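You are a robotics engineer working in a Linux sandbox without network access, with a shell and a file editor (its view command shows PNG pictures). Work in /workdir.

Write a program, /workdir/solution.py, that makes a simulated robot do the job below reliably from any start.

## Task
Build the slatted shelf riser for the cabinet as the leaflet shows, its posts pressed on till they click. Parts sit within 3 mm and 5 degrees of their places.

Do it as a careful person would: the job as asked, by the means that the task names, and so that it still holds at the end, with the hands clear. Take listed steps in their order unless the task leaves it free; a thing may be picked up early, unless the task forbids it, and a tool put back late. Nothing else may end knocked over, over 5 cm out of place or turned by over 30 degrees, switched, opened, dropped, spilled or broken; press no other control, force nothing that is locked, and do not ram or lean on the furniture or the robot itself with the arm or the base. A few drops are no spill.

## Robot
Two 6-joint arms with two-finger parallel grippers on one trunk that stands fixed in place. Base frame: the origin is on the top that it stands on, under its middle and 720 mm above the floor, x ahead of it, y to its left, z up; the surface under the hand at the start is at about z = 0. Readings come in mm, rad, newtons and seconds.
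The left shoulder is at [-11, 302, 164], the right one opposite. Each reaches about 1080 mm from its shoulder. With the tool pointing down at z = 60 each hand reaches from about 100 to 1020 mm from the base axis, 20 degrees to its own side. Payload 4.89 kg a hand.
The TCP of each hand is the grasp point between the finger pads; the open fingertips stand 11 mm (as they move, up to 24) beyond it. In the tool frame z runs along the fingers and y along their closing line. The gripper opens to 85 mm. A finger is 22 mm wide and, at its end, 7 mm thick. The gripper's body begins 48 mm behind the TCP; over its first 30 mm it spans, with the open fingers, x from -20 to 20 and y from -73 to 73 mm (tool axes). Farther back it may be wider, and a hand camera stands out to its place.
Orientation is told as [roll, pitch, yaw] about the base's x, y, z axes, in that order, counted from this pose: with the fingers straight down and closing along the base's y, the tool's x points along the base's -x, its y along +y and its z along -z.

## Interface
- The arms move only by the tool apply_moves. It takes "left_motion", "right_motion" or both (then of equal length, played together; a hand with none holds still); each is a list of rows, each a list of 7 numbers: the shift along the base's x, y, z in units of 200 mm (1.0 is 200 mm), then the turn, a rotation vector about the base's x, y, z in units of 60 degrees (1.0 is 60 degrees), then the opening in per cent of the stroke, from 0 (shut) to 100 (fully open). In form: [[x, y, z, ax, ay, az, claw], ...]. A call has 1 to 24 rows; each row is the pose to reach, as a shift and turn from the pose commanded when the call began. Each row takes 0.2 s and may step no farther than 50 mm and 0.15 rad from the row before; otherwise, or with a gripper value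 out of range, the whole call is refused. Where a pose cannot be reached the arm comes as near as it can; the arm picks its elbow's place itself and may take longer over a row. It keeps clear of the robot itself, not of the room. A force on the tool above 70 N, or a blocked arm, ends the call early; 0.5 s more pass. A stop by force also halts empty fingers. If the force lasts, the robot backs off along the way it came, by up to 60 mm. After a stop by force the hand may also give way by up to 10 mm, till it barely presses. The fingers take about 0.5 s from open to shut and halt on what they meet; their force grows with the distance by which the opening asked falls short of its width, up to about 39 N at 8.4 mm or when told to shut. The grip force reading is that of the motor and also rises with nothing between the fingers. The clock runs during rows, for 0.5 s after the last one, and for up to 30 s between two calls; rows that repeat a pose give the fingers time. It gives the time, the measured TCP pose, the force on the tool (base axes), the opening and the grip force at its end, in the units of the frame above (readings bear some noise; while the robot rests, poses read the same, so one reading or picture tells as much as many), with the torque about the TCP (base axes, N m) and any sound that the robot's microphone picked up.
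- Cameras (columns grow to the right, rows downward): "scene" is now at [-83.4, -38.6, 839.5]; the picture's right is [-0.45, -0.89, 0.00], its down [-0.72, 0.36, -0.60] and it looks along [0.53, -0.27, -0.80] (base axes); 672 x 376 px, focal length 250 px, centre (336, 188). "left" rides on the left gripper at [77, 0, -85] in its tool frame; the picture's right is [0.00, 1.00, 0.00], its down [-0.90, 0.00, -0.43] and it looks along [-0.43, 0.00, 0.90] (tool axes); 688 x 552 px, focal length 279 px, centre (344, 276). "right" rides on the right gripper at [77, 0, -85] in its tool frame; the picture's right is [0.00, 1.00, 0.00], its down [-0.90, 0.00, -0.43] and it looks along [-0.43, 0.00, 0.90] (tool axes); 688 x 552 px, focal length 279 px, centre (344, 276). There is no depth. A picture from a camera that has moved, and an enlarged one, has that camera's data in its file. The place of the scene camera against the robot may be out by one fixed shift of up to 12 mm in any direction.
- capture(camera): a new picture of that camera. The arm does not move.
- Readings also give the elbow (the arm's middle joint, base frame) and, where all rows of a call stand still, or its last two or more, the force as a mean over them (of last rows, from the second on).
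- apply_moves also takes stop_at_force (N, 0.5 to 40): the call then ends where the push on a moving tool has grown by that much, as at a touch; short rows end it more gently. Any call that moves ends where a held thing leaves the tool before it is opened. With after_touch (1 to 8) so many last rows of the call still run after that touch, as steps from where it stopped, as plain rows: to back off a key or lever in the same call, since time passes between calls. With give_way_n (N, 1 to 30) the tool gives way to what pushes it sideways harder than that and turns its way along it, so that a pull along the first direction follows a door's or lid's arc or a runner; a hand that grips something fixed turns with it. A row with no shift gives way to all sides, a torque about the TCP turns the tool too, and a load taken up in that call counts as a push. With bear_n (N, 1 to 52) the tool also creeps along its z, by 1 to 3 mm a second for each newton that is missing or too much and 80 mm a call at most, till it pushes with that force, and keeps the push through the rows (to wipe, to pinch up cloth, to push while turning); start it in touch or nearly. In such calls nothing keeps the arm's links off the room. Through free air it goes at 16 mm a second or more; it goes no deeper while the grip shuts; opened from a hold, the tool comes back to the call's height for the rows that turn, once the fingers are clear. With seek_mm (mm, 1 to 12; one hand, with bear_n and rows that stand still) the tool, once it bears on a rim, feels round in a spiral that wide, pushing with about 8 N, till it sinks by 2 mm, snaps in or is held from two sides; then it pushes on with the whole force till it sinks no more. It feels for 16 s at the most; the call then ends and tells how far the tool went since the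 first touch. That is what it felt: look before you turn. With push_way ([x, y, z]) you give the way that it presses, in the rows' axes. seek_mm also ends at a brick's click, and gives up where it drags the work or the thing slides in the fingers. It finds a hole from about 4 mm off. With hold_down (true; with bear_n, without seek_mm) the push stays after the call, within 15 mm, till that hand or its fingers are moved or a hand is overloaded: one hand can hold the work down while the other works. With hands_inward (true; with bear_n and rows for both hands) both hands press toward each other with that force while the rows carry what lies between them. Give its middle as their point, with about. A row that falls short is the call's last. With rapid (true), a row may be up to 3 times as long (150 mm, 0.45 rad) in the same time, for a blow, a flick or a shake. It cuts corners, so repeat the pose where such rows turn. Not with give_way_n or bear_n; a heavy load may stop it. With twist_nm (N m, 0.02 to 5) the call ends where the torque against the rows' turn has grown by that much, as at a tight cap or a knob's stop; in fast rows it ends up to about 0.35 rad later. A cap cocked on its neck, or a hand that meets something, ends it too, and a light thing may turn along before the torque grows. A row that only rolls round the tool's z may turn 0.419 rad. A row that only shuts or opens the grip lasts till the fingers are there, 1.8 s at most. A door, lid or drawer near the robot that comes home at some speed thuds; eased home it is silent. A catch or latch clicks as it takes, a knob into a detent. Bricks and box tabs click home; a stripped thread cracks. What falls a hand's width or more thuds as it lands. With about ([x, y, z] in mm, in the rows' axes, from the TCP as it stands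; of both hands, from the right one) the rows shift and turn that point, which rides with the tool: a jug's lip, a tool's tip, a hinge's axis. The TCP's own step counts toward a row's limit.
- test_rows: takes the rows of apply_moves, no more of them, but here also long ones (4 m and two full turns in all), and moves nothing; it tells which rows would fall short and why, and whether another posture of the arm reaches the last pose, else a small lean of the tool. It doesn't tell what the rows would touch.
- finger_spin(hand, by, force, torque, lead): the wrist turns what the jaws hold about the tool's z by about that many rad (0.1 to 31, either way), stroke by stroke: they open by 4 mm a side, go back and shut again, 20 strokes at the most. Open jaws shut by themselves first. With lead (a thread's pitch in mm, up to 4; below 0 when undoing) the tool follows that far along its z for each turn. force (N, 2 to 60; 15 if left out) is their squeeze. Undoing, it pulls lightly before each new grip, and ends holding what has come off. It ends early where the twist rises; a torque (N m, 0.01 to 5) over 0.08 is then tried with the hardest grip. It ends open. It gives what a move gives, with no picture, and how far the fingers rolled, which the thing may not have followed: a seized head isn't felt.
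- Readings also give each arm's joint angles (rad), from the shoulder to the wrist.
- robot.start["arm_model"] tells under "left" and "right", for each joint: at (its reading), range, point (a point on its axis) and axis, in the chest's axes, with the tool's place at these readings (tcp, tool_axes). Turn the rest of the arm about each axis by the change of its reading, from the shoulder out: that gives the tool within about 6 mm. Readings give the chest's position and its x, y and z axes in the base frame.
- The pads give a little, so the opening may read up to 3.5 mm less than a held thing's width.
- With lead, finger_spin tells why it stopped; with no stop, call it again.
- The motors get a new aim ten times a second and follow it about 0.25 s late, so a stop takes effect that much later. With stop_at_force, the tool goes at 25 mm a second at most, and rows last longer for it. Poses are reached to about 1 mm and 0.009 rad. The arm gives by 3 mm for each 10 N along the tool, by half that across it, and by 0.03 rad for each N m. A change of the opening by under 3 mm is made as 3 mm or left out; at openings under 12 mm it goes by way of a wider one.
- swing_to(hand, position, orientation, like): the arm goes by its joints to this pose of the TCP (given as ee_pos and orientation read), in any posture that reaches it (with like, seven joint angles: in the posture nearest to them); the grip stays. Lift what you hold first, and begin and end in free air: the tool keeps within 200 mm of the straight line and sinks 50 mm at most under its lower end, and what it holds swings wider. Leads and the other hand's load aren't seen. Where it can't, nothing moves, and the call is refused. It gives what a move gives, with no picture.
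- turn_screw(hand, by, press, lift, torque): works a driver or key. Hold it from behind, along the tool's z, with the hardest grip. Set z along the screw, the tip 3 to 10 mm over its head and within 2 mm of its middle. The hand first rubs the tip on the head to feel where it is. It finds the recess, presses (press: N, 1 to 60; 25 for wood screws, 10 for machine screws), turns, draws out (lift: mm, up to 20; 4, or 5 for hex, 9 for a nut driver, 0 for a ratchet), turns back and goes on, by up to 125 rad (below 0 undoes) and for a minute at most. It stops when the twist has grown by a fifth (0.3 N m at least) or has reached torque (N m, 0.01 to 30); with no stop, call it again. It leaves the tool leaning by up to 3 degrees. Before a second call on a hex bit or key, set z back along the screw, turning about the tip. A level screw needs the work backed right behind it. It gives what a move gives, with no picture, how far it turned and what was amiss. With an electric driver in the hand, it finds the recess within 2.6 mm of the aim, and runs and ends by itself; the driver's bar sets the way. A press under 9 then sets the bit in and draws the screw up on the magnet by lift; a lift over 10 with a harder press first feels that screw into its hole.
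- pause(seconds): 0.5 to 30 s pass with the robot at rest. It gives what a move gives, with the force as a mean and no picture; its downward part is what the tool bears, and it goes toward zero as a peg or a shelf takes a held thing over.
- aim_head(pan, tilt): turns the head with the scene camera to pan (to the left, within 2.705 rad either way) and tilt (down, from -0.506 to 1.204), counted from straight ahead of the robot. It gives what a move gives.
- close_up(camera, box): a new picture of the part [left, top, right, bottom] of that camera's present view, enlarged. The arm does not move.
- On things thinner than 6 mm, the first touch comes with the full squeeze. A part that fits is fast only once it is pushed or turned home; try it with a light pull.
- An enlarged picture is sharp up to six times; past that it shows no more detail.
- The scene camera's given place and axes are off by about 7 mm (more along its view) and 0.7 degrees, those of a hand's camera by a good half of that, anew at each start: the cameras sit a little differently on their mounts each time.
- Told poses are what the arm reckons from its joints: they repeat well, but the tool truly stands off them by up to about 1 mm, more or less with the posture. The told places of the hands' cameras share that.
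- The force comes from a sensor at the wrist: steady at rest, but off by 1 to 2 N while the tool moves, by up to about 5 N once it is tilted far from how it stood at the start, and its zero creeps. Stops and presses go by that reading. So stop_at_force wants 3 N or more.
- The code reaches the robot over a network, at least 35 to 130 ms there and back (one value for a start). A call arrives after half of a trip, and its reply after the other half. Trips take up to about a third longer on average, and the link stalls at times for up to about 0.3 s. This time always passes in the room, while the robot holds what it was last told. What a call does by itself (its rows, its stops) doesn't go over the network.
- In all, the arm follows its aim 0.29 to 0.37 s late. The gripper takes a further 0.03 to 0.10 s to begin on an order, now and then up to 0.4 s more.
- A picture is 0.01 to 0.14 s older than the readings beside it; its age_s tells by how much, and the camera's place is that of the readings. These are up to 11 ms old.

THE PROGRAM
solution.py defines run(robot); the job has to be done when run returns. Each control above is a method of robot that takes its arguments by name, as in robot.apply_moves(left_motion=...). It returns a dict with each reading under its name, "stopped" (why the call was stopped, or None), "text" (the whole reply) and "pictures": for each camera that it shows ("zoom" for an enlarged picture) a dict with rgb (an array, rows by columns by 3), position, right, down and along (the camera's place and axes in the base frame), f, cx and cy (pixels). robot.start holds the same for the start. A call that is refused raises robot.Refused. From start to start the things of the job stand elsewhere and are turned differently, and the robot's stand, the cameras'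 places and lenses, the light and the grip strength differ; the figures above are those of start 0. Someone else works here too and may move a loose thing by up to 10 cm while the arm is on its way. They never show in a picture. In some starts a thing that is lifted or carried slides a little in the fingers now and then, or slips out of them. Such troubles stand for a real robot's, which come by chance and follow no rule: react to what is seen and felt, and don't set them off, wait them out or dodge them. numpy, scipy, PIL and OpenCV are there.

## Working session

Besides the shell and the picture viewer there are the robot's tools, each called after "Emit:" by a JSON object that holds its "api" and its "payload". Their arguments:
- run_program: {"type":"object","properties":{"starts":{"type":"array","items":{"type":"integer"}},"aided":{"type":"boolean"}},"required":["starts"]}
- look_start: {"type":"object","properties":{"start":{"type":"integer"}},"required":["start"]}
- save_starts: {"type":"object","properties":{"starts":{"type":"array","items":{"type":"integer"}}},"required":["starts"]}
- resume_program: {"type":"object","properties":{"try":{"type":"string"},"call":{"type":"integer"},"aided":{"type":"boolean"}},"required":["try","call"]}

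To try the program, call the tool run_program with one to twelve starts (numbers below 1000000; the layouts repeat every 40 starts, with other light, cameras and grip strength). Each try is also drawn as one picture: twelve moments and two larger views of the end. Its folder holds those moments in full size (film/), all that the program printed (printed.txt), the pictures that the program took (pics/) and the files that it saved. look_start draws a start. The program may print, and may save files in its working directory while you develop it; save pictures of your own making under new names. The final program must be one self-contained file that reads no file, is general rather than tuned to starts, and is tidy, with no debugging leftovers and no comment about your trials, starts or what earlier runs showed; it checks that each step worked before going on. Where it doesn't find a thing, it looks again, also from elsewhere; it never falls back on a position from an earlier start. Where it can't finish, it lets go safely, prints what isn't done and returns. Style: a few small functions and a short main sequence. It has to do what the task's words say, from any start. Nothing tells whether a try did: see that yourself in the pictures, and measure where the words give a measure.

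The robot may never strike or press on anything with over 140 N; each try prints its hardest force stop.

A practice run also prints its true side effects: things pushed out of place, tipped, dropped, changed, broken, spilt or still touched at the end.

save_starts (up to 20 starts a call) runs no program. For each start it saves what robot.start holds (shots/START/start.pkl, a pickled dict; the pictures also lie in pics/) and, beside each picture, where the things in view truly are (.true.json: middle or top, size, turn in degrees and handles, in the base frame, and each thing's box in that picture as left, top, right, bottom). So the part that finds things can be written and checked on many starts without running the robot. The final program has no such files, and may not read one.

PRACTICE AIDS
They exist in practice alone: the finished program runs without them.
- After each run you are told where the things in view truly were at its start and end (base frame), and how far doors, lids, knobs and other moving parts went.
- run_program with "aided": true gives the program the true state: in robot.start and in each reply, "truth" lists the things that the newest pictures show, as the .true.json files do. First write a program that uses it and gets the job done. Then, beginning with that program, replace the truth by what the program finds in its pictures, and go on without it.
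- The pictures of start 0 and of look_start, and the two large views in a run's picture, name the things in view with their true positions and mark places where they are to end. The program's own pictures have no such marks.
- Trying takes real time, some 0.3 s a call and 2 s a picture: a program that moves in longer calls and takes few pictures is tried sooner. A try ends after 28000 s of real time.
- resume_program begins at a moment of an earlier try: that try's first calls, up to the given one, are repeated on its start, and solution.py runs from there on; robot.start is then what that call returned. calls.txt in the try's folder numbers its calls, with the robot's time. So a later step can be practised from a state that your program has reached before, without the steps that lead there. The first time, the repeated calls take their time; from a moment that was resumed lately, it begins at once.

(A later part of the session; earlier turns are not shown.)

Emit:
{"api": "run_program", "payload": {"starts": [18,16,37,26,36,11,14,28]}}

```text
start 18: the program ran to its end; ended at 586 s after 372 calls; force stops 0; side effects: none; picture: runs/015_start18/film.png
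truly, at the start (base frame, mm): riser frame middle [304.0, -472.0, 19.0], turned 9.0 degrees; side rail middle [277.0, -781.0, 29.0], turned -92.0 degrees; side rail middle [252.0, -889.0, 26.0], turned 32.0 degrees; slat middle [272.0, -83.0, 19.0], turned 5.0 degrees; slat middle [276.0, -130.0, 19.0], turned 5.0 degrees; slat middle [280.0, -177.0, 19.0], turned 5.0 degrees; slat middle [284.0, -224.0, 19.0], turned 5.0 degrees; slat middle [288.0, -271.0, 19.0], turned 5.0 degrees; corner post middle [232.0, -654.0, 54.0], turned -92.0 degrees; corner post middle [230.0, -714.0, 54.0], turned -92.0 degrees; corner post middle [332.0, -658.0, 54.0], turned -92.0 degrees; corner post middle [330.0, -718.0, 54.0], turned -92.0 degrees; parts tray middle [279.0, -746.0, 11.0], turned -92.0 degrees; parts tray middle [280.0, -177.0, 7.0], turned -85.0 degrees
truly, at the end (base frame, mm): riser frame middle [355.0, -494.0, 19.0], turned 88.0 degrees; side rail middle [353.0, -605.0, 124.0], turned -92.0 degrees; side rail middle [359.0, -384.0, 124.0], turned 88.0 degrees; slat middle [276.0, -491.0, 141.0], turned 88.0 degrees; slat middle [316.0, -494.0, 141.0], turned 88.0 degrees; slat middle [356.0, -495.0, 141.0], turned 88.0 degrees; slat middle [396.0, -496.0, 141.0], turned 88.0 degrees; slat middle [436.0, -497.0, 141.0], turned 88.0 degrees; corner post middle [438.0, -607.0, 67.0], turned -91.0 degrees; corner post middle [444.0, -386.0, 67.0], turned -92.0 degrees; corner post middle [267.0, -602.0, 67.0], turned -92.0 degrees; corner post middle [273.0, -381.0, 67.0], turned -92.0 degrees; leaflet middle [560.0, -434.0, 133.0], turned -90.0 degrees; parts tray middle [279.0, -746.0, 11.0], turned -92.0 degrees
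The riser is built.

start 16: the program ran to its end; ended at 591 s after 387 calls; force stops 13, the hardest at 794 N; side effects: riser slat on the floor; riser tray slats is still touched; pressed on green table with the arm or base; picture: runs/015_start16/film.png
truly, at the start (base frame, mm): riser frame middle [337.0, -497.0, 19.0], turned -93.0 degrees; side rail middle [327.0, -820.0, 29.0], turned -91.0 degrees; side rail middle [362.0, -902.0, 24.0], turned -126.0 degrees; slat middle [328.0, -128.0, 19.0], turned -1.0 degrees; slat middle [327.0, -175.0, 19.0], turned -1.0 degrees; slat middle [325.0, -222.0, 19.0], turned -1.0 degrees; slat middle [324.0, -269.0, 19.0], turned -1.0 degrees; slat middle [323.0, -316.0, 19.0], turned -1.0 degrees; corner post middle [280.0, -694.0, 54.0], turned -91.0 degrees; corner post middle [278.0, -754.0, 54.0], turned -91.0 degrees; corner post middle [380.0, -696.0, 54.0], turned -91.0 degrees; corner post middle [378.0, -756.0, 54.0], turned -91.0 degrees; leaflet middle [618.0, -516.0, 133.0], turned -89.0 degrees; parts tray middle [325.0, -222.0, 7.0], turned -91.0 degrees; parts tray middle [327.0, -785.0, 11.0], turned -91.0 degrees
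truly, at the end (base frame, mm): riser frame middle [349.0, -590.0, 19.0], turned -95.0 degrees; side rail middle [338.0, -700.0, 124.0], turned -95.0 degrees; side rail middle [327.0, -604.0, 23.0], turned -112.0 degrees; slat middle [131.0, 56.0, 5.0], turned -4.0 degrees; slat middle [-174.0, -152.0, -715.0], turned 44.0 degrees; slat middle [-27.0, -185.0, 5.0], turned -93.0 degrees; slat middle [133.0, -105.0, 16.0], turned -145.0 degrees; slat middle [277.0, -373.0, 5.0], turned -3.0 degrees; corner post middle [424.0, -708.0, 67.0], turned -95.0 degrees; corner post middle [444.0, -488.0, 67.0], turned -96.0 degrees; corner post middle [254.0, -692.0, 67.0], turned -96.0 degrees; corner post middle [274.0, -472.0, 67.0], turned -95.0 degrees; parts tray middle [166.0, -126.0, 7.0], turned -107.0 degrees; leaflet middle [638.0, -527.0, 133.0], turned -90.0 degrees; yellow t-shirt middle [172.0, 127.0, 22.0], its own corners (two of the hem, then the upper outer ends) [[115.0, 108.0, 2.0], [183.0, 131.0, 2.0], [194.0, 67.0, 1.0], [142.0, 244.0, 1.0]], the middle of its top edge [227.0, 152.0, 2.0], 22% lying open
Looking again: the rail does not go onto its seat.
Looking again: the rail does not go onto its seat.
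Looking again: there is no place to look from.
Looking again: there is no place to look from.
Looking again: there is no place to look from.
Looking again: there is no place to look from.
Looking again: there is no place to look from.
Looking again: there is no place to look from.
Not finished: the rails could not all be put on. Still to put on: rail, slat, slat, slat, slat, slat.

start 37: the program ran to its end; ended at 402 s after 269 calls; force stops 0; side effects: none; picture: runs/015_start37/film.png
truly, at the start (base frame, mm): riser frame middle [340.0, -450.0, 19.0], turned -90.0 degrees; side rail middle [332.0, -742.0, 14.0], turned -77.0 degrees; side rail middle [407.0, -876.0, 21.0], turned 97.0 degrees; slat middle [342.0, -85.0, 19.0], turned -2.0 degrees; slat middle [341.0, -132.0, 19.0], turned -2.0 degrees; slat middle [339.0, -179.0, 19.0], turned -2.0 degrees; slat middle [338.0, -226.0, 19.0], turned -2.0 degrees; slat middle [336.0, -273.0, 19.0], turned -2.0 degrees; corner post middle [280.0, -657.0, 54.0], turned -83.0 degrees; corner post middle [287.0, -716.0, 54.0], turned -80.0 degrees; corner post middle [379.0, -645.0, 54.0], turned -83.0 degrees; corner post middle [386.0, -704.0, 54.0], turned -83.0 degrees; leaflet middle [628.0, -460.0, 133.0], turned -90.0 degrees; parts tray middle [340.0, -740.0, 11.0], turned -83.0 degrees; parts tray middle [339.0, -179.0, 7.0], turned -92.0 degrees
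truly, at the end (base frame, mm): riser frame middle [391.0, -460.0, 19.0], turned -89.0 degrees; side rail middle [392.0, -570.0, 124.0], turned -89.0 degrees; side rail middle [390.0, -349.0, 124.0], turned -89.0 degrees; slat middle [312.0, -460.0, 141.0], turned -89.0 degrees; slat middle [352.0, -460.0, 141.0], turned -89.0 degrees; slat middle [392.0, -459.0, 141.0], turned -89.0 degrees; slat middle [431.0, -459.0, 141.0], turned -89.0 degrees; slat middle [471.0, -458.0, 141.0], turned -89.0 degrees; corner post middle [477.0, -569.0, 67.0], turned -89.0 degrees; corner post middle [475.0, -348.0, 67.0], turned -89.0 degrees; corner post middle [304.0, -350.0, 67.0], turned -89.0 degrees; leaflet middle [628.0, -460.0, 133.0], turned -90.0 degrees; parts tray middle [339.0, -179.0, 7.0], turned -92.0 degrees; yellow t-shirt middle [182.0, 150.0, 22.0], its own corners (two of the hem, then the upper outer ends) [[131.0, 127.0, 3.0], [186.0, 156.0, 2.0], [214.0, 88.0, 1.0], [138.0, 265.0, 1.0]], the middle of its top edge [227.0, 185.0, 2.0], 22% lying open
truly, parts that move: spice box front wall turns from 90 (shut) to 0 (open) degrees: -0 at the start, -0 to -0 on the way, -0 at the end; spice box inner wall turns from 90 (shut) to 0 (open) degrees: 0 at the start, 0 to 0 on the way, 0 at the end; spice box back wall turns from 90 (shut) to 0 (open) degrees: -0 at the start, -0 to -0 on the way, -0 at the end
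The riser is built.

start 26: the program ran to its end; ended at 459 s after 294 calls; force stops 0; side effects: none; picture: runs/015_start26/film.png
truly, at the start (base frame, mm): riser frame middle [332.0, -450.0, 19.0], turned -83.0 degrees; side rail middle [272.0, -733.0, 14.0], turned -91.0 degrees; side rail middle [425.0, -867.0, 22.0], turned 91.0 degrees; slat middle [324.0, -58.0, 19.0], turned 2.0 degrees; slat middle [325.0, -105.0, 19.0], turned 2.0 degrees; slat middle [327.0, -152.0, 19.0], turned 2.0 degrees; slat middle [328.0, -199.0, 19.0], turned 2.0 degrees; slat middle [330.0, -246.0, 19.0], turned 2.0 degrees; corner post middle [266.0, -644.0, 54.0], turned -89.0 degrees; corner post middle [265.0, -699.0, 55.0], turned -70.0 degrees; corner post middle [366.0, -642.0, 54.0], turned -89.0 degrees; corner post middle [367.0, -702.0, 54.0], turned -89.0 degrees; parts tray middle [318.0, -733.0, 11.0], turned -89.0 degrees; parts tray middle [327.0, -152.0, 7.0], turned -88.0 degrees
truly, at the end (base frame, mm): riser frame middle [387.0, -463.0, 19.0], turned -83.0 degrees; side rail middle [401.0, -573.0, 124.0], turned -83.0 degrees; side rail middle [374.0, -354.0, 124.0], turned -83.0 degrees; slat middle [309.0, -473.0, 141.0], turned -83.0 degrees; slat middle [348.0, -468.0, 141.0], turned -83.0 degrees; slat middle [388.0, -463.0, 141.0], turned -83.0 degrees; slat middle [427.0, -458.0, 141.0], turned -83.0 degrees; slat middle [467.0, -453.0, 141.0], turned -83.0 degrees; corner post middle [486.0, -562.0, 67.0], turned -83.0 degrees; corner post middle [458.0, -343.0, 67.0], turned -83.0 degrees; corner post middle [316.0, -584.0, 67.0], turned -83.0 degrees; corner post middle [289.0, -364.0, 67.0], turned -83.0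 degrees; leaflet middle [619.0, -428.0, 133.0], turned -86.0 degrees; parts tray middle [327.0, -152.0, 7.0], turned -88.0 degrees; yellow t-shirt middle [182.0, 150.0, 22.0], its own corners (two of the hem, then the upper outer ends) [[131.0, 127.0, 3.0], [186.0, 156.0, 2.0], [214.0, 88.0, 1.0], [138.0, 265.0, 1.0]], the middle of its top edge [227.0, 185.0, 2.0], 22% lying open
Looking again: the fingers did not shut on the frame.
The riser is built.

start 36: the program ran to its end; ended at 399 s after 267 calls; force stops 0; side effects: none; picture: runs/015_start36/film.png
truly, at the start (base frame, mm): riser frame middle [360.0, -394.0, 19.0], turned 178.0 degrees; side rail middle [303.0, -712.0, 29.0], turned -96.0 degrees; side rail middle [322.0, -818.0, 24.0], turned -66.0 degrees; slat middle [322.0, -38.0, 19.0], turned 4.0 degrees; slat middle [325.0, -85.0, 19.0], turned 4.0 degrees; slat middle [329.0, -132.0, 19.0], turned 4.0 degrees; slat middle [332.0, -179.0, 19.0], turned 4.0 degrees; slat middle [336.0, -226.0, 19.0], turned 4.0 degrees; corner post middle [266.0, -582.0, 54.0], turned -96.0 degrees; corner post middle [260.0, -642.0, 54.0], turned -96.0 degrees; corner post middle [365.0, -592.0, 54.0], turned -96.0 degrees; corner post middle [359.0, -652.0, 54.0], turned -96.0 degrees; parts tray middle [306.0, -677.0, 11.0], turned -96.0 degrees; parts tray middle [329.0, -132.0, 7.0], turned -86.0 degrees
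truly, at the end (base frame, mm): riser frame middle [385.0, -431.0, 19.0], turned 178.0 degrees; side rail middle [495.0, -434.0, 124.0], turned -2.0 degrees; side rail middle [274.0, -427.0, 124.0], turned -2.0 degrees; slat middle [387.0, -351.0, 141.0], turned -2.0 degrees; slat middle [387.0, -391.0, 141.0], turned -2.0 degrees; slat middle [385.0, -431.0, 141.0], turned -2.0 degrees; slat middle [384.0, -471.0, 141.0], turned -2.0 degrees; slat middle [382.0, -511.0, 141.0], turned -2.0 degrees; corner post middle [498.0, -348.0, 67.0], turned -91.0 degrees; corner post middle [277.0, -342.0, 67.0], turned -92.0 degrees; leaflet middle [616.0, -410.0, 133.0], turned -94.0 degrees; parts tray middle [306.0, -677.0, 11.0], turned -96.0 degrees
The riser is built.

start 11: the program ran to its end; ended at 432 s after 279 calls; force stops 0; side effects: none; picture: runs/015_start11/film.png
truly, at the start (base frame, mm): riser frame middle [338.0, -529.0, 19.0], turned -8.0 degrees; side rail middle [347.0, -863.0, 29.0], turned 82.0 degrees; side rail middle [311.0, -919.0, 29.0], turned -88.0 degrees; slat middle [306.0, -173.0, 19.0], turned 0.0 degrees; slat middle [306.0, -220.0, 19.0], turned 0.0 degrees; slat middle [306.0, -267.0, 19.0], turned 0.0 degrees; slat middle [306.0, -314.0, 19.0], turned 0.0 degrees; slat middle [306.0, -361.0, 19.0], turned 0.0 degrees; corner post middle [255.0, -741.0, 54.0], turned -88.0 degrees; corner post middle [257.0, -801.0, 54.0], turned -88.0 degrees; corner post middle [354.0, -737.0, 54.0], turned -88.0 degrees; corner post middle [357.0, -797.0, 54.0], turned -88.0 degrees; parts tray middle [308.0, -829.0, 11.0], turned -88.0 degrees; yellow t-shirt middle [182.0, 50.0, 22.0], its own corners (two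 of the hem, then the upper outer ends) [[131.0, 27.0, 3.0], [186.0, 56.0, 2.0], [214.0, -12.0, 1.0], [138.0, 165.0, 1.0]], the middle of its top edge [227.0, 85.0, 2.0], 22% lying open; parts tray middle [306.0, -267.0, 7.0], turned -90.0 degrees; leaflet middle [619.0, -627.0, 133.0], turned -90.0 degrees
truly, at the end (base frame, mm): riser frame middle [385.0, -574.0, 19.0], turned -8.0 degrees; side rail middle [494.0, -589.0, 124.0], turned 172.0 degrees; side rail middle [275.0, -560.0, 124.0], turned -8.0 degrees; slat middle [390.0, -535.0, 141.0], turned -8.0 degrees; slat middle [396.0, -496.0, 141.0], turned -8.0 degrees; slat middle [385.0, -575.0, 141.0], turned -8.0 degrees; slat middle [379.0, -614.0, 141.0], turned -8.0 degrees; slat middle [374.0, -654.0, 141.0], turned -8.0 degrees; corner post middle [483.0, -674.0, 67.0], turned -97.0 degrees; corner post middle [506.0, -504.0, 67.0], turned -97.0 degrees; corner post middle [264.0, -644.0, 67.0], turned -98.0 degrees; corner post middle [287.0, -475.0, 67.0], turned -98.0 degrees; leaflet middle [619.0, -627.0, 133.0], turned -90.0 degrees; parts tray middle [308.0, -829.0, 11.0], turned -88.0 degrees
The riser is built.

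start 14: the program ran to its end; ended at 433 s after 295 calls; force stops 0; side effects: none; picture: runs/015_start14/film.png
truly, at the start (base frame, mm): riser frame middle [340.0, -550.0, 19.0], turned -90.0 degrees; side rail middle [317.0, -869.0, 29.0], turned -93.0 degrees; side rail middle [276.0, -994.0, 19.0], turned 87.0 degrees; slat middle [349.0, -159.0, 19.0], turned -4.0 degrees; slat middle [346.0, -206.0, 19.0], turned -4.0 degrees; slat middle [343.0, -252.0, 19.0], turned -4.0 degrees; slat middle [339.0, -299.0, 19.0], turned -4.0 degrees; slat middle [336.0, -346.0, 19.0], turned -4.0 degrees; corner post middle [272.0, -742.0, 54.0], turned -93.0 degrees; corner post middle [270.0, -802.0, 54.0], turned -93.0 degrees; corner post middle [372.0, -747.0, 54.0], turned -93.0 degrees; corner post middle [370.0, -807.0, 54.0], turned -93.0 degrees; parts tray middle [318.0, -834.0, 11.0], turned -93.0 degrees; parts tray middle [343.0, -252.0, 7.0], turned -94.0 degrees; yellow t-shirt middle [182.0, 50.0, 22.0], its own corners (two of the hem, then the upper outer ends) [[131.0, 27.0, 3.0], [186.0, 56.0, 2.0], [214.0, -12.0, 1.0], [138.0, 165.0, 1.0]], the middle of its top edge [227.0, 85.0, 2.0], 22% lying open
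truly, at the end (base frame, mm): riser frame middle [378.0, -551.0, 19.0], turned -89.0 degrees; side rail middle [379.0, -661.0, 124.0], turned -89.0 degrees; side rail middle [376.0, -440.0, 124.0], turned -89.0 degrees; slat middle [298.0, -551.0, 141.0], turned -89.0 degrees; slat middle [337.0, -551.0, 141.0], turned -89.0 degrees; slat middle [378.0, -551.0, 141.0], turned -89.0 degrees; slat middle [418.0, -549.0, 141.0], turned -89.0 degrees; slat middle [458.0, -549.0, 141.0], turned -89.0 degrees; corner post middle [465.0, -660.0, 67.0], turned -89.0 degrees; corner post middle [461.0, -439.0, 67.0], turned -89.0 degrees; corner post middle [294.0, -663.0, 67.0], turned -89.0 degrees; corner post middle [291.0, -442.0, 67.0], turned -89.0 degrees; leaflet middle [604.0, -670.0, 133.0], turned -92.0 degrees; parts tray middle [343.0, -252.0, 7.0], turned -94.0 degrees
The riser is built.

start 28: the program ran to its end; ended at 404 s after 265 calls; force stops 0; side effects: none; picture: runs/015_start28/film.png
truly, at the start (base frame, mm): riser frame middle [338.0, -448.0, 19.0], turned -91.0 degrees; side rail middle [330.0, -765.0, 29.0], turned -86.0 degrees; side rail middle [322.0, -898.0, 13.0], turned 110.0 degrees; slat middle [310.0, -78.0, 19.0], turned 1.0 degrees; slat middle [311.0, -125.0, 19.0], turned 1.0 degrees; slat middle [313.0, -172.0, 19.0], turned 1.0 degrees; slat middle [314.0, -219.0, 19.0], turned 1.0 degrees; slat middle [315.0, -266.0, 19.0], turned 1.0 degrees; corner post middle [271.0, -644.0, 54.0], turned -86.0 degrees; corner post middle [275.0, -704.0, 54.0], turned -86.0 degrees; corner post middle [370.0, -637.0, 54.0], turned -86.0 degrees; corner post middle [375.0, -697.0, 54.0], turned -86.0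 degrees; parts tray middle [327.0, -730.0, 11.0], turned -86.0 degrees; parts tray middle [313.0, -172.0, 7.0], turned -89.0 degrees; yellow t-shirt middle [182.0, 150.0, 22.0], its own corners (two of the hem, then the upper outer ends) [[131.0, 127.0, 3.0], [186.0, 156.0, 2.0], [214.0, 88.0, 1.0], [138.0, 265.0, 1.0]], the middle of its top edge [227.0, 185.0, 2.0], 22% lying open
truly, at the end (base frame, mm): riser frame middle [391.0, -450.0, 19.0], turned -90.0 degrees; side rail middle [392.0, -560.0, 124.0], turned -90.0 degrees; side rail middle [391.0, -339.0, 124.0], turned -90.0 degrees; slat middle [312.0, -449.0, 141.0], turned -90.0 degrees; slat middle [351.0, -449.0, 141.0], turned -90.0 degrees; slat middle [392.0, -449.0, 141.0], turned -90.0 degrees; slat middle [432.0, -450.0, 141.0], turned -90.0 degrees; slat middle [472.0, -449.0, 141.0], turned -90.0 degrees; corner post middle [477.0, -560.0, 67.0], turned -90.0 degrees; corner post middle [477.0, -339.0, 67.0], turned -90.0 degrees; corner post middle [306.0, -560.0, 67.0], turned -90.0 degrees; corner post middle [306.0, -339.0, 67.0], turned -90.0 degrees; leaflet middle [607.0, -386.0, 133.0], turned -92.0 degrees; parts tray middle [313.0, -172.0, 7.0], turned -89.0 degrees; yellow t-shirt middle [182.0, 150.0, 22.0], its own corners (two of the hem, then the upper outer ends) [[131.0, 127.0, 3.0], [186.0, 156.0, 2.0], [214.0, 88.0, 1.0], [138.0, 265.0, 1.0]], the middle of its top edge [227.0, 185.0, 2.0], 22% lying open
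The riser is built.
```

```bash
cd /workdir && ls && wc -l geo.py vis.py find.py parts.py arm.py plan.py job.py && ls runs | tail -20
```

```text
__pycache__
arm.py
build.py
dbg.py
dev.py
exp1.py
exp2.py
exp3.py
find.py
geo.py
job.py
lib0.py
meas1.py
meas2.py
meas3.py
meas4.py
mk.sh
mont.py
old
parts.py
pics
plan.py
runs
shots
show.py
solution.py
start0
t_find.py
tools_sum.py
truth.py
vis.py
   58 geo.py
  207 vis.py
  111 find.py
  103 parts.py
  104 arm.py
   97 plan.py
  377 job.py
 1057 total
008_start15
009_start15
010_start15
011_start15
012_start15
013_start16
013_start18
013_start2
013_start22
013_start37
013_start7
014_start22
015_start11
015_start14
015_start16
015_start18
015_start26
015_start28
015_start36
015_start37
```

```bash
cd /workdir && cat geo.py arm.py plan.py
```

```text
import functools
import itertools

import cv2
import numpy as np
from scipy import ndimage
from scipy.spatial.transform import Rotation

# ---------------------------------------------------------------- poses (mm, degrees)


def pose(xyz=(0, 0, 0), yaw=0.0, pitch=0.0, roll=0.0):
    T = np.eye(4)
    T[:3, :3] = Rotation.from_euler("ZYX", [yaw, pitch, roll], degrees=True).as_matrix()
    T[:3, 3] = xyz
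    return T


def from_twist(t):
    T = np.eye(4)
    T[:3, :3] = Rotation.from_rotvec(t[3:], degrees=True).as_matrix()
    T[:3, 3] = t[:3]
    return T


def to_twist(T):
    return np.r_[T[:3, 3], Rotation.from_matrix(T[:3, :3]).as_rotvec(degrees=True)]


def apply(T, points):
    return np.asarray(points, float) @ T[:3, :3].T + T[:3, 3]


def shifted(T, offset):
    return pose(offset) @ T


def raised(T, by):
    return shifted(T, (0, 0, by))


def between(A, B, share):
    T = from_twist(share * to_twist(B @ inv(A))) @ A
    T[:3, 3] = A[:3, 3] + share * (B[:3, 3] - A[:3, 3])
    return T


def heading(v):
    return np.degrees(np.arctan2(v[1], v[0]))


def wrap(angle, period=360):
    return (angle + period / 2) % period - period / 2


inv, norm = np.linalg.inv, np.linalg.norm
SIGNS = np.array(list(itertools.product((-1, 1), repeat=3)), float)
DOWN = np.diag([-1.0, 1.0, -1.0, 1.0])
from parts import *

# ---------------------------------------------------------------- moving an arm

TRAVEL_HEIGHT = 245
IMAGE, FOCAL = np.array([688, 552]), 279


class Failed(Exception):
    """A step did not work."""


def steps(poses, step):
    """The way through the poses, cut into steps of so many mm and 7.4 degrees at most."""
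    path = [poses[0]]
    for start, end in zip(poses, poses[1:]):
        n = int(max(norm(end[:3, 3] - start[:3, 3]) / step, norm(to_twist(end @ inv(start))[3:]) / 7.4)) + 1
        path += [between(start, end, (k + 1) / n) for k in range(n)]
    return path


class Arm:
    def __init__(self, robot, side):
        self.robot, self.side, self.opening, self.bias, self.clicks = robot, side, 85.0, np.zeros(3), 0
        self.base = np.array([*robot.start["arm_model"][side]["point"][0][:2], 0])
        self.read(robot.start)

    def read(self, reply):
        get = lambda name: np.array(reply[f"{self.side}_{name}"])
        self.T = pose(get("ee_pos") + self.bias, *np.degrees(get("orientation"))[::-1]) @ DOWN
        self.gap, self.force = float(get("finger_gap")), get("contact_force")
        self.clicks += any(word in str(reply.get("heard")) for word in ("snap", "click"))
        self.reply = reply  #dev

    def radius(self, point):
        return norm((point - self.base)[..., :2], axis=-1)

    def motion(self, origin, poses):
        turns = [to_twist(T @ inv(origin))[3:] / 60 for T in poses]
        rows = [[*(T[:3, 3] - origin[:3, 3]) / 200, *turn, self.opening / 0.85] for T, turn in zip(poses, turns)]
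        return {f"{self.side}_motion": np.round(rows, 6).tolist()}

    def move(self, *poses, step=44, **options):
        """Goes through the poses, step mm a row at most. False if something stopped it."""
        path = steps([self.T, *poses], step)
        path += [path[-1]] * (1 + (step > 20))
        for k in range(0, len(path) - 1, 24):
            reply = self.robot.apply_moves(**self.motion(path[k], path[k + 1:k + 25]), **options)
            self.read(reply)
            if reply["stopped"]:
                break
        log_move(self, poses, options)  #dev
        return not reply["stopped"]

    def go(self, *poses, **options):
        if not self.move(*poses, **options) or norm(self.T[:3, 3] - poses[-1][:3, 3]) > 12:
            raise Failed("the hand did not get where it was sent")

    def set_fingers(self, opening):
        self.opening = opening
        self.move(self.T)

    def route(self, start, goal):
        """Up, round the arm's base without unwinding the wrist the wrong way, and down."""
        ends = []
        for T in (start, goal):
            bearing = heading(T[:3, 3] - self.base)
            turn = to_twist(inv(pose(yaw=bearing - 25) @ DOWN) @ T)[3:]
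            ends.append(np.r_[bearing, self.radius(T[:3, 3]), max(T[2, 3], TRAVEL_HEIGHT), turn])
        count = 2 + int(max(abs(ends[1][0] - ends[0][0]) / 20, norm(ends[1][3:] - ends[0][3:]) / 45))
        return [pose(self.base, bearing) @ pose((r, 0, z), -25) @ DOWN @ from_twist(np.r_[0, 0, 0, turn])
                for bearing, r, z, *turn in np.linspace(*ends, count)] + [goal]

    def travel(self, goal):
        self.go(*self.route(self.T, goal))

    def reaches(self, poses):
        try:
            return "short" not in self.robot.test_rows(**self.motion(self.T, poses))["text"]
        except self.robot.Refused:
            log("REFUSED", __import__("sys").exc_info()[1])  #dev
            return False

    def housings(self, T):
        """Middles of the two wrist housings, the forearm's end and the shoulder housing when the tool is at T."""
        wrist = apply(T, (0, 0, -242))
        pan = heading(wrist - self.base) - np.degrees(np.arcsin(127 / max(self.radius(wrist), 127)))
        side = pose(yaw=pan)[:3, 1]
        link = np.cross(T[:3, 2], side)
        upper = wrist - 100 * link / (norm(link) + 1e-9)
        return np.array([wrist, upper, upper - 127 * side, self.base + 165 * side + (0, 0, 163)])

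    def look(self, at=None, zoom=1):
        if at is None:
            picture = self.robot.capture(camera=self.side)["pictures"][self.side]
        else:
            local = apply(inv(self.T @ MOUNT @ View.mount_error), at)
            size = (IMAGE / zoom).astype(int)
            corner = np.clip(IMAGE / 2 + FOCAL * local[:2] / local[2] - size / 2, 0, IMAGE - size).astype(int)
            picture = self.robot.close_up(camera=self.side, box=[*corner.tolist(), *(corner + size).tolist()])["pictures"]["zoom"]
        view = View(picture, self.gap)
        self.bias += 0.3 * (view.tool[:3, 3] - self.T[:3, 3])
        self.T = view.tool
        return view
from arm import *

# ---------------------------------------------------------------- planning grips

BACK_OFF = pose((0, 0, -55))


def clearance(arm, T, gap, things):
    """The least distance from the hand and the arm's housings to the bench and the things, with the tool at T."""
    hand, housings = Thing(hand_shape(round(gap)), T), arm.housings(T)
    points = apply(T, hand.shape.points)
    room = min(points[:, 2].min() + 4, housings[:, 2].min() - 55)
    for thing in things:
        room = min(room, thing.distances(housings).min() - 55)
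        if thing.distances([apply(T, (0, 0, -80))])[0] < 150:
            room = min(room, thing.distances(points).min(), hand.distances(apply(thing.T, thing.shape.points)).min())
    return room


def grips(kind):
    """Each way to hold a part: how awkward it is, the tool's pose on the part, and the opening to come with."""
    for (rank, (point, depth)), side, tilt, play in itertools.product(
            enumerate(kind.holds), kind.sides, (0, 15, -15, 30, -30, 45, -45), (15, 7)):
        back = tip_reach(kind.width) - (depth - 11 * abs(np.sin(np.radians(tilt)))) / np.cos(np.radians(tilt))
        grip = pose(point) @ side @ DOWN @ pose(pitch=tilt) @ pose((0, 0, -back))
        yield rank // 2 + abs(tilt) / 10 + (play < 15), grip, kind.width + play


def plan_transfer(arm, part, seat, things, failed_picks):
    """The handiest grip, opening and pose of the seated part that are free and in reach at both ends."""
    kind, options = part.shape, []
    for (cost, grip, opening), twin in itertools.product(grips(kind), kind.twins):
        pick, put = part.T @ grip, seat @ twin @ grip
        if pick[2, 2] < -0.6 and put[2, 2] < 0.1 and min(arm.radius(arm.housings(T)[0]) for T in (pick, put)) > 185:
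            cost += 0.5 * pick[0, 0] + 0.7 * put[0, 0] + 4 * pick[2, 2] - 0.3 * (grip[:3, 0] @ grip[:3, 3] < 0)
            cost += 3 * sum(norm(pick[:3, 3] - T[:3, 3]) < 5 and pick[:3, 2] @ T[:3, 2] > 0.99 for T in failed_picks)
            options.append((cost, grip, opening, seat @ twin))
    options.sort(key=lambda option: option[0])
    for margin in (3, 0.5, -2):
        for option in list(options):
            _, grip, opening, target = option
            pick, put = part.T @ grip, target @ grip
            checks = ((pick, opening, [part]), (put, kind.width + 8, []), (pick @ BACK_OFF, opening, []), (put @ BACK_OFF, opening, []))
            if all(clearance(arm, T, gap, things + more) >= margin for T, gap, more in checks):
                path = arm.route(arm.T, pick @ BACK_OFF) + [pick] + arm.route(pick, raised(put, -5)) + [put @ BACK_OFF]
                if arm.reaches(path):
                    log("plan", kind.name, margin, round(_, 1), "grip", brief(grip @ DOWN).round(), opening, "pick", brief(pick @ DOWN).round(), "put", brief(put @ DOWN).round())  #dev
                    return grip, opening, target
                options = [other for other in options if other[1] is not grip or other[3] is not target]
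    log("NO PLAN", kind.name, brief(part.T))  #dev
    return None


# ---------------------------------------------------------------- planning room for the work


def leaflet_beyond(frame, ground):
    """The leaflet's stand, as a slab that leans back from the first thing beyond the frame."""
    ahead = frame.place + np.outer(np.arange(100, 340), (1, 0, 0))
    front = ahead[np.argmax(np.r_[ground.margin(ahead[:-1]) < 0, True])]
    across = np.outer(np.arange(0, 400), (0, 1, 0))
    right, left = (np.argmax(np.r_[ground.margin(front + (25, 0, 0) + side * across) > 0, True]) for side in ENDS)
    return Thing(Shape([((40, (left - right) / 2, 141), (80, left + right + 20, 282), PIN)]), pose((*front[:2], 0), pitch=20))


def next_slide(arm, frame, ground):
    """The next pose on the frame's way to where the arm has room to build on it; None once it is there."""
    turns, xs, ys = np.arange(-110, 111, 5.0), np.arange(-60, 161, 4.0), np.arange(-80, 81, 4.0)
    shifts = np.dstack([*np.meshgrid(xs, ys, indexing="ij"), np.zeros((len(xs), len(ys)))])
    outline = np.array([(x, y, 0) for x in np.linspace(-120, 120, 7) for y in np.linspace(-95, 95, 5) if abs(x) == 120 or abs(y) == 95])
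    least = lambda measure, points: np.array([measure(apply(frame.T @ pose(yaw=turn), points)[:, None, None] + shifts).min(0) for turn in turns])
    margin, radius = least(ground.margin, outline), least(arm.radius, [(x, y, 0) for x, y in CORNERS + [(0, b * 100) for b in ENDS]])
    here = tuple(np.argmin(abs(axis)) for axis in (turns, xs, ys))
    regions = ndimage.label(margin >= min(margin[here], -6))[0]
    effort = 0.04 * norm(shifts, axis=2) + 0.3 * abs(turns)[:, None, None]
    merit = np.where(regions == regions[here], np.minimum(radius, 235) + 1.5 * np.minimum(margin, 10) - effort, -np.inf)
    goal = np.unravel_index(merit.argmax(), merit.shape)
    log("slide: radius", radius[here].round(), "margin", margin[here].round(), "->", radius[goal].round(), margin[goal].round(), turns[goal[0]], shifts[goal[1:]])  #dev
    if merit[goal] < merit[here] + 8:
        return None
    if abs(turns[goal[0]]) > 30:
        turn = here[0] + 5 * int(np.sign(turns[goal[0]]))
        merit = np.minimum(margin[turn], 10) - 0.03 * norm(shifts, axis=2)
        goal = (turn, *np.unravel_index(merit.argmax(), merit.shape))
    return shifted(frame.T @ pose(yaw=turns[goal[0]]), shifts[goal[1:]])


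def plan_slide(arm, frame, goal, things):
    """The tool's poses when it leads the frame to the goal by the corner that has farthest to go."""
    tops = [(x, y, 106 if frame.distances([apply(frame.T, (x, y, 100))])[0] < 0 else 43) for x, y in CORNERS]
    way = lambda grip: [between(frame.T, goal, share) @ grip for share in np.linspace(0, 1, 5)]
    ways = [way(pose(top) @ turn @ DOWN) for top in tops for turn in QUARTERS]
    ways.sort(key=lambda w: 10 * w[2][0, 0] - norm(w[-1][:3, 3] - w[0][:3, 3]) - 0.1 * arm.radius(w[-1][:3, 3]))
    for poses in ways:
        if min(clearance(arm, T, 32, things) for T in poses) > 3 and arm.reaches(arm.route(arm.T, poses[0]) + poses):
            return poses
    raise Failed("there is no free corner to slide the frame by")
```

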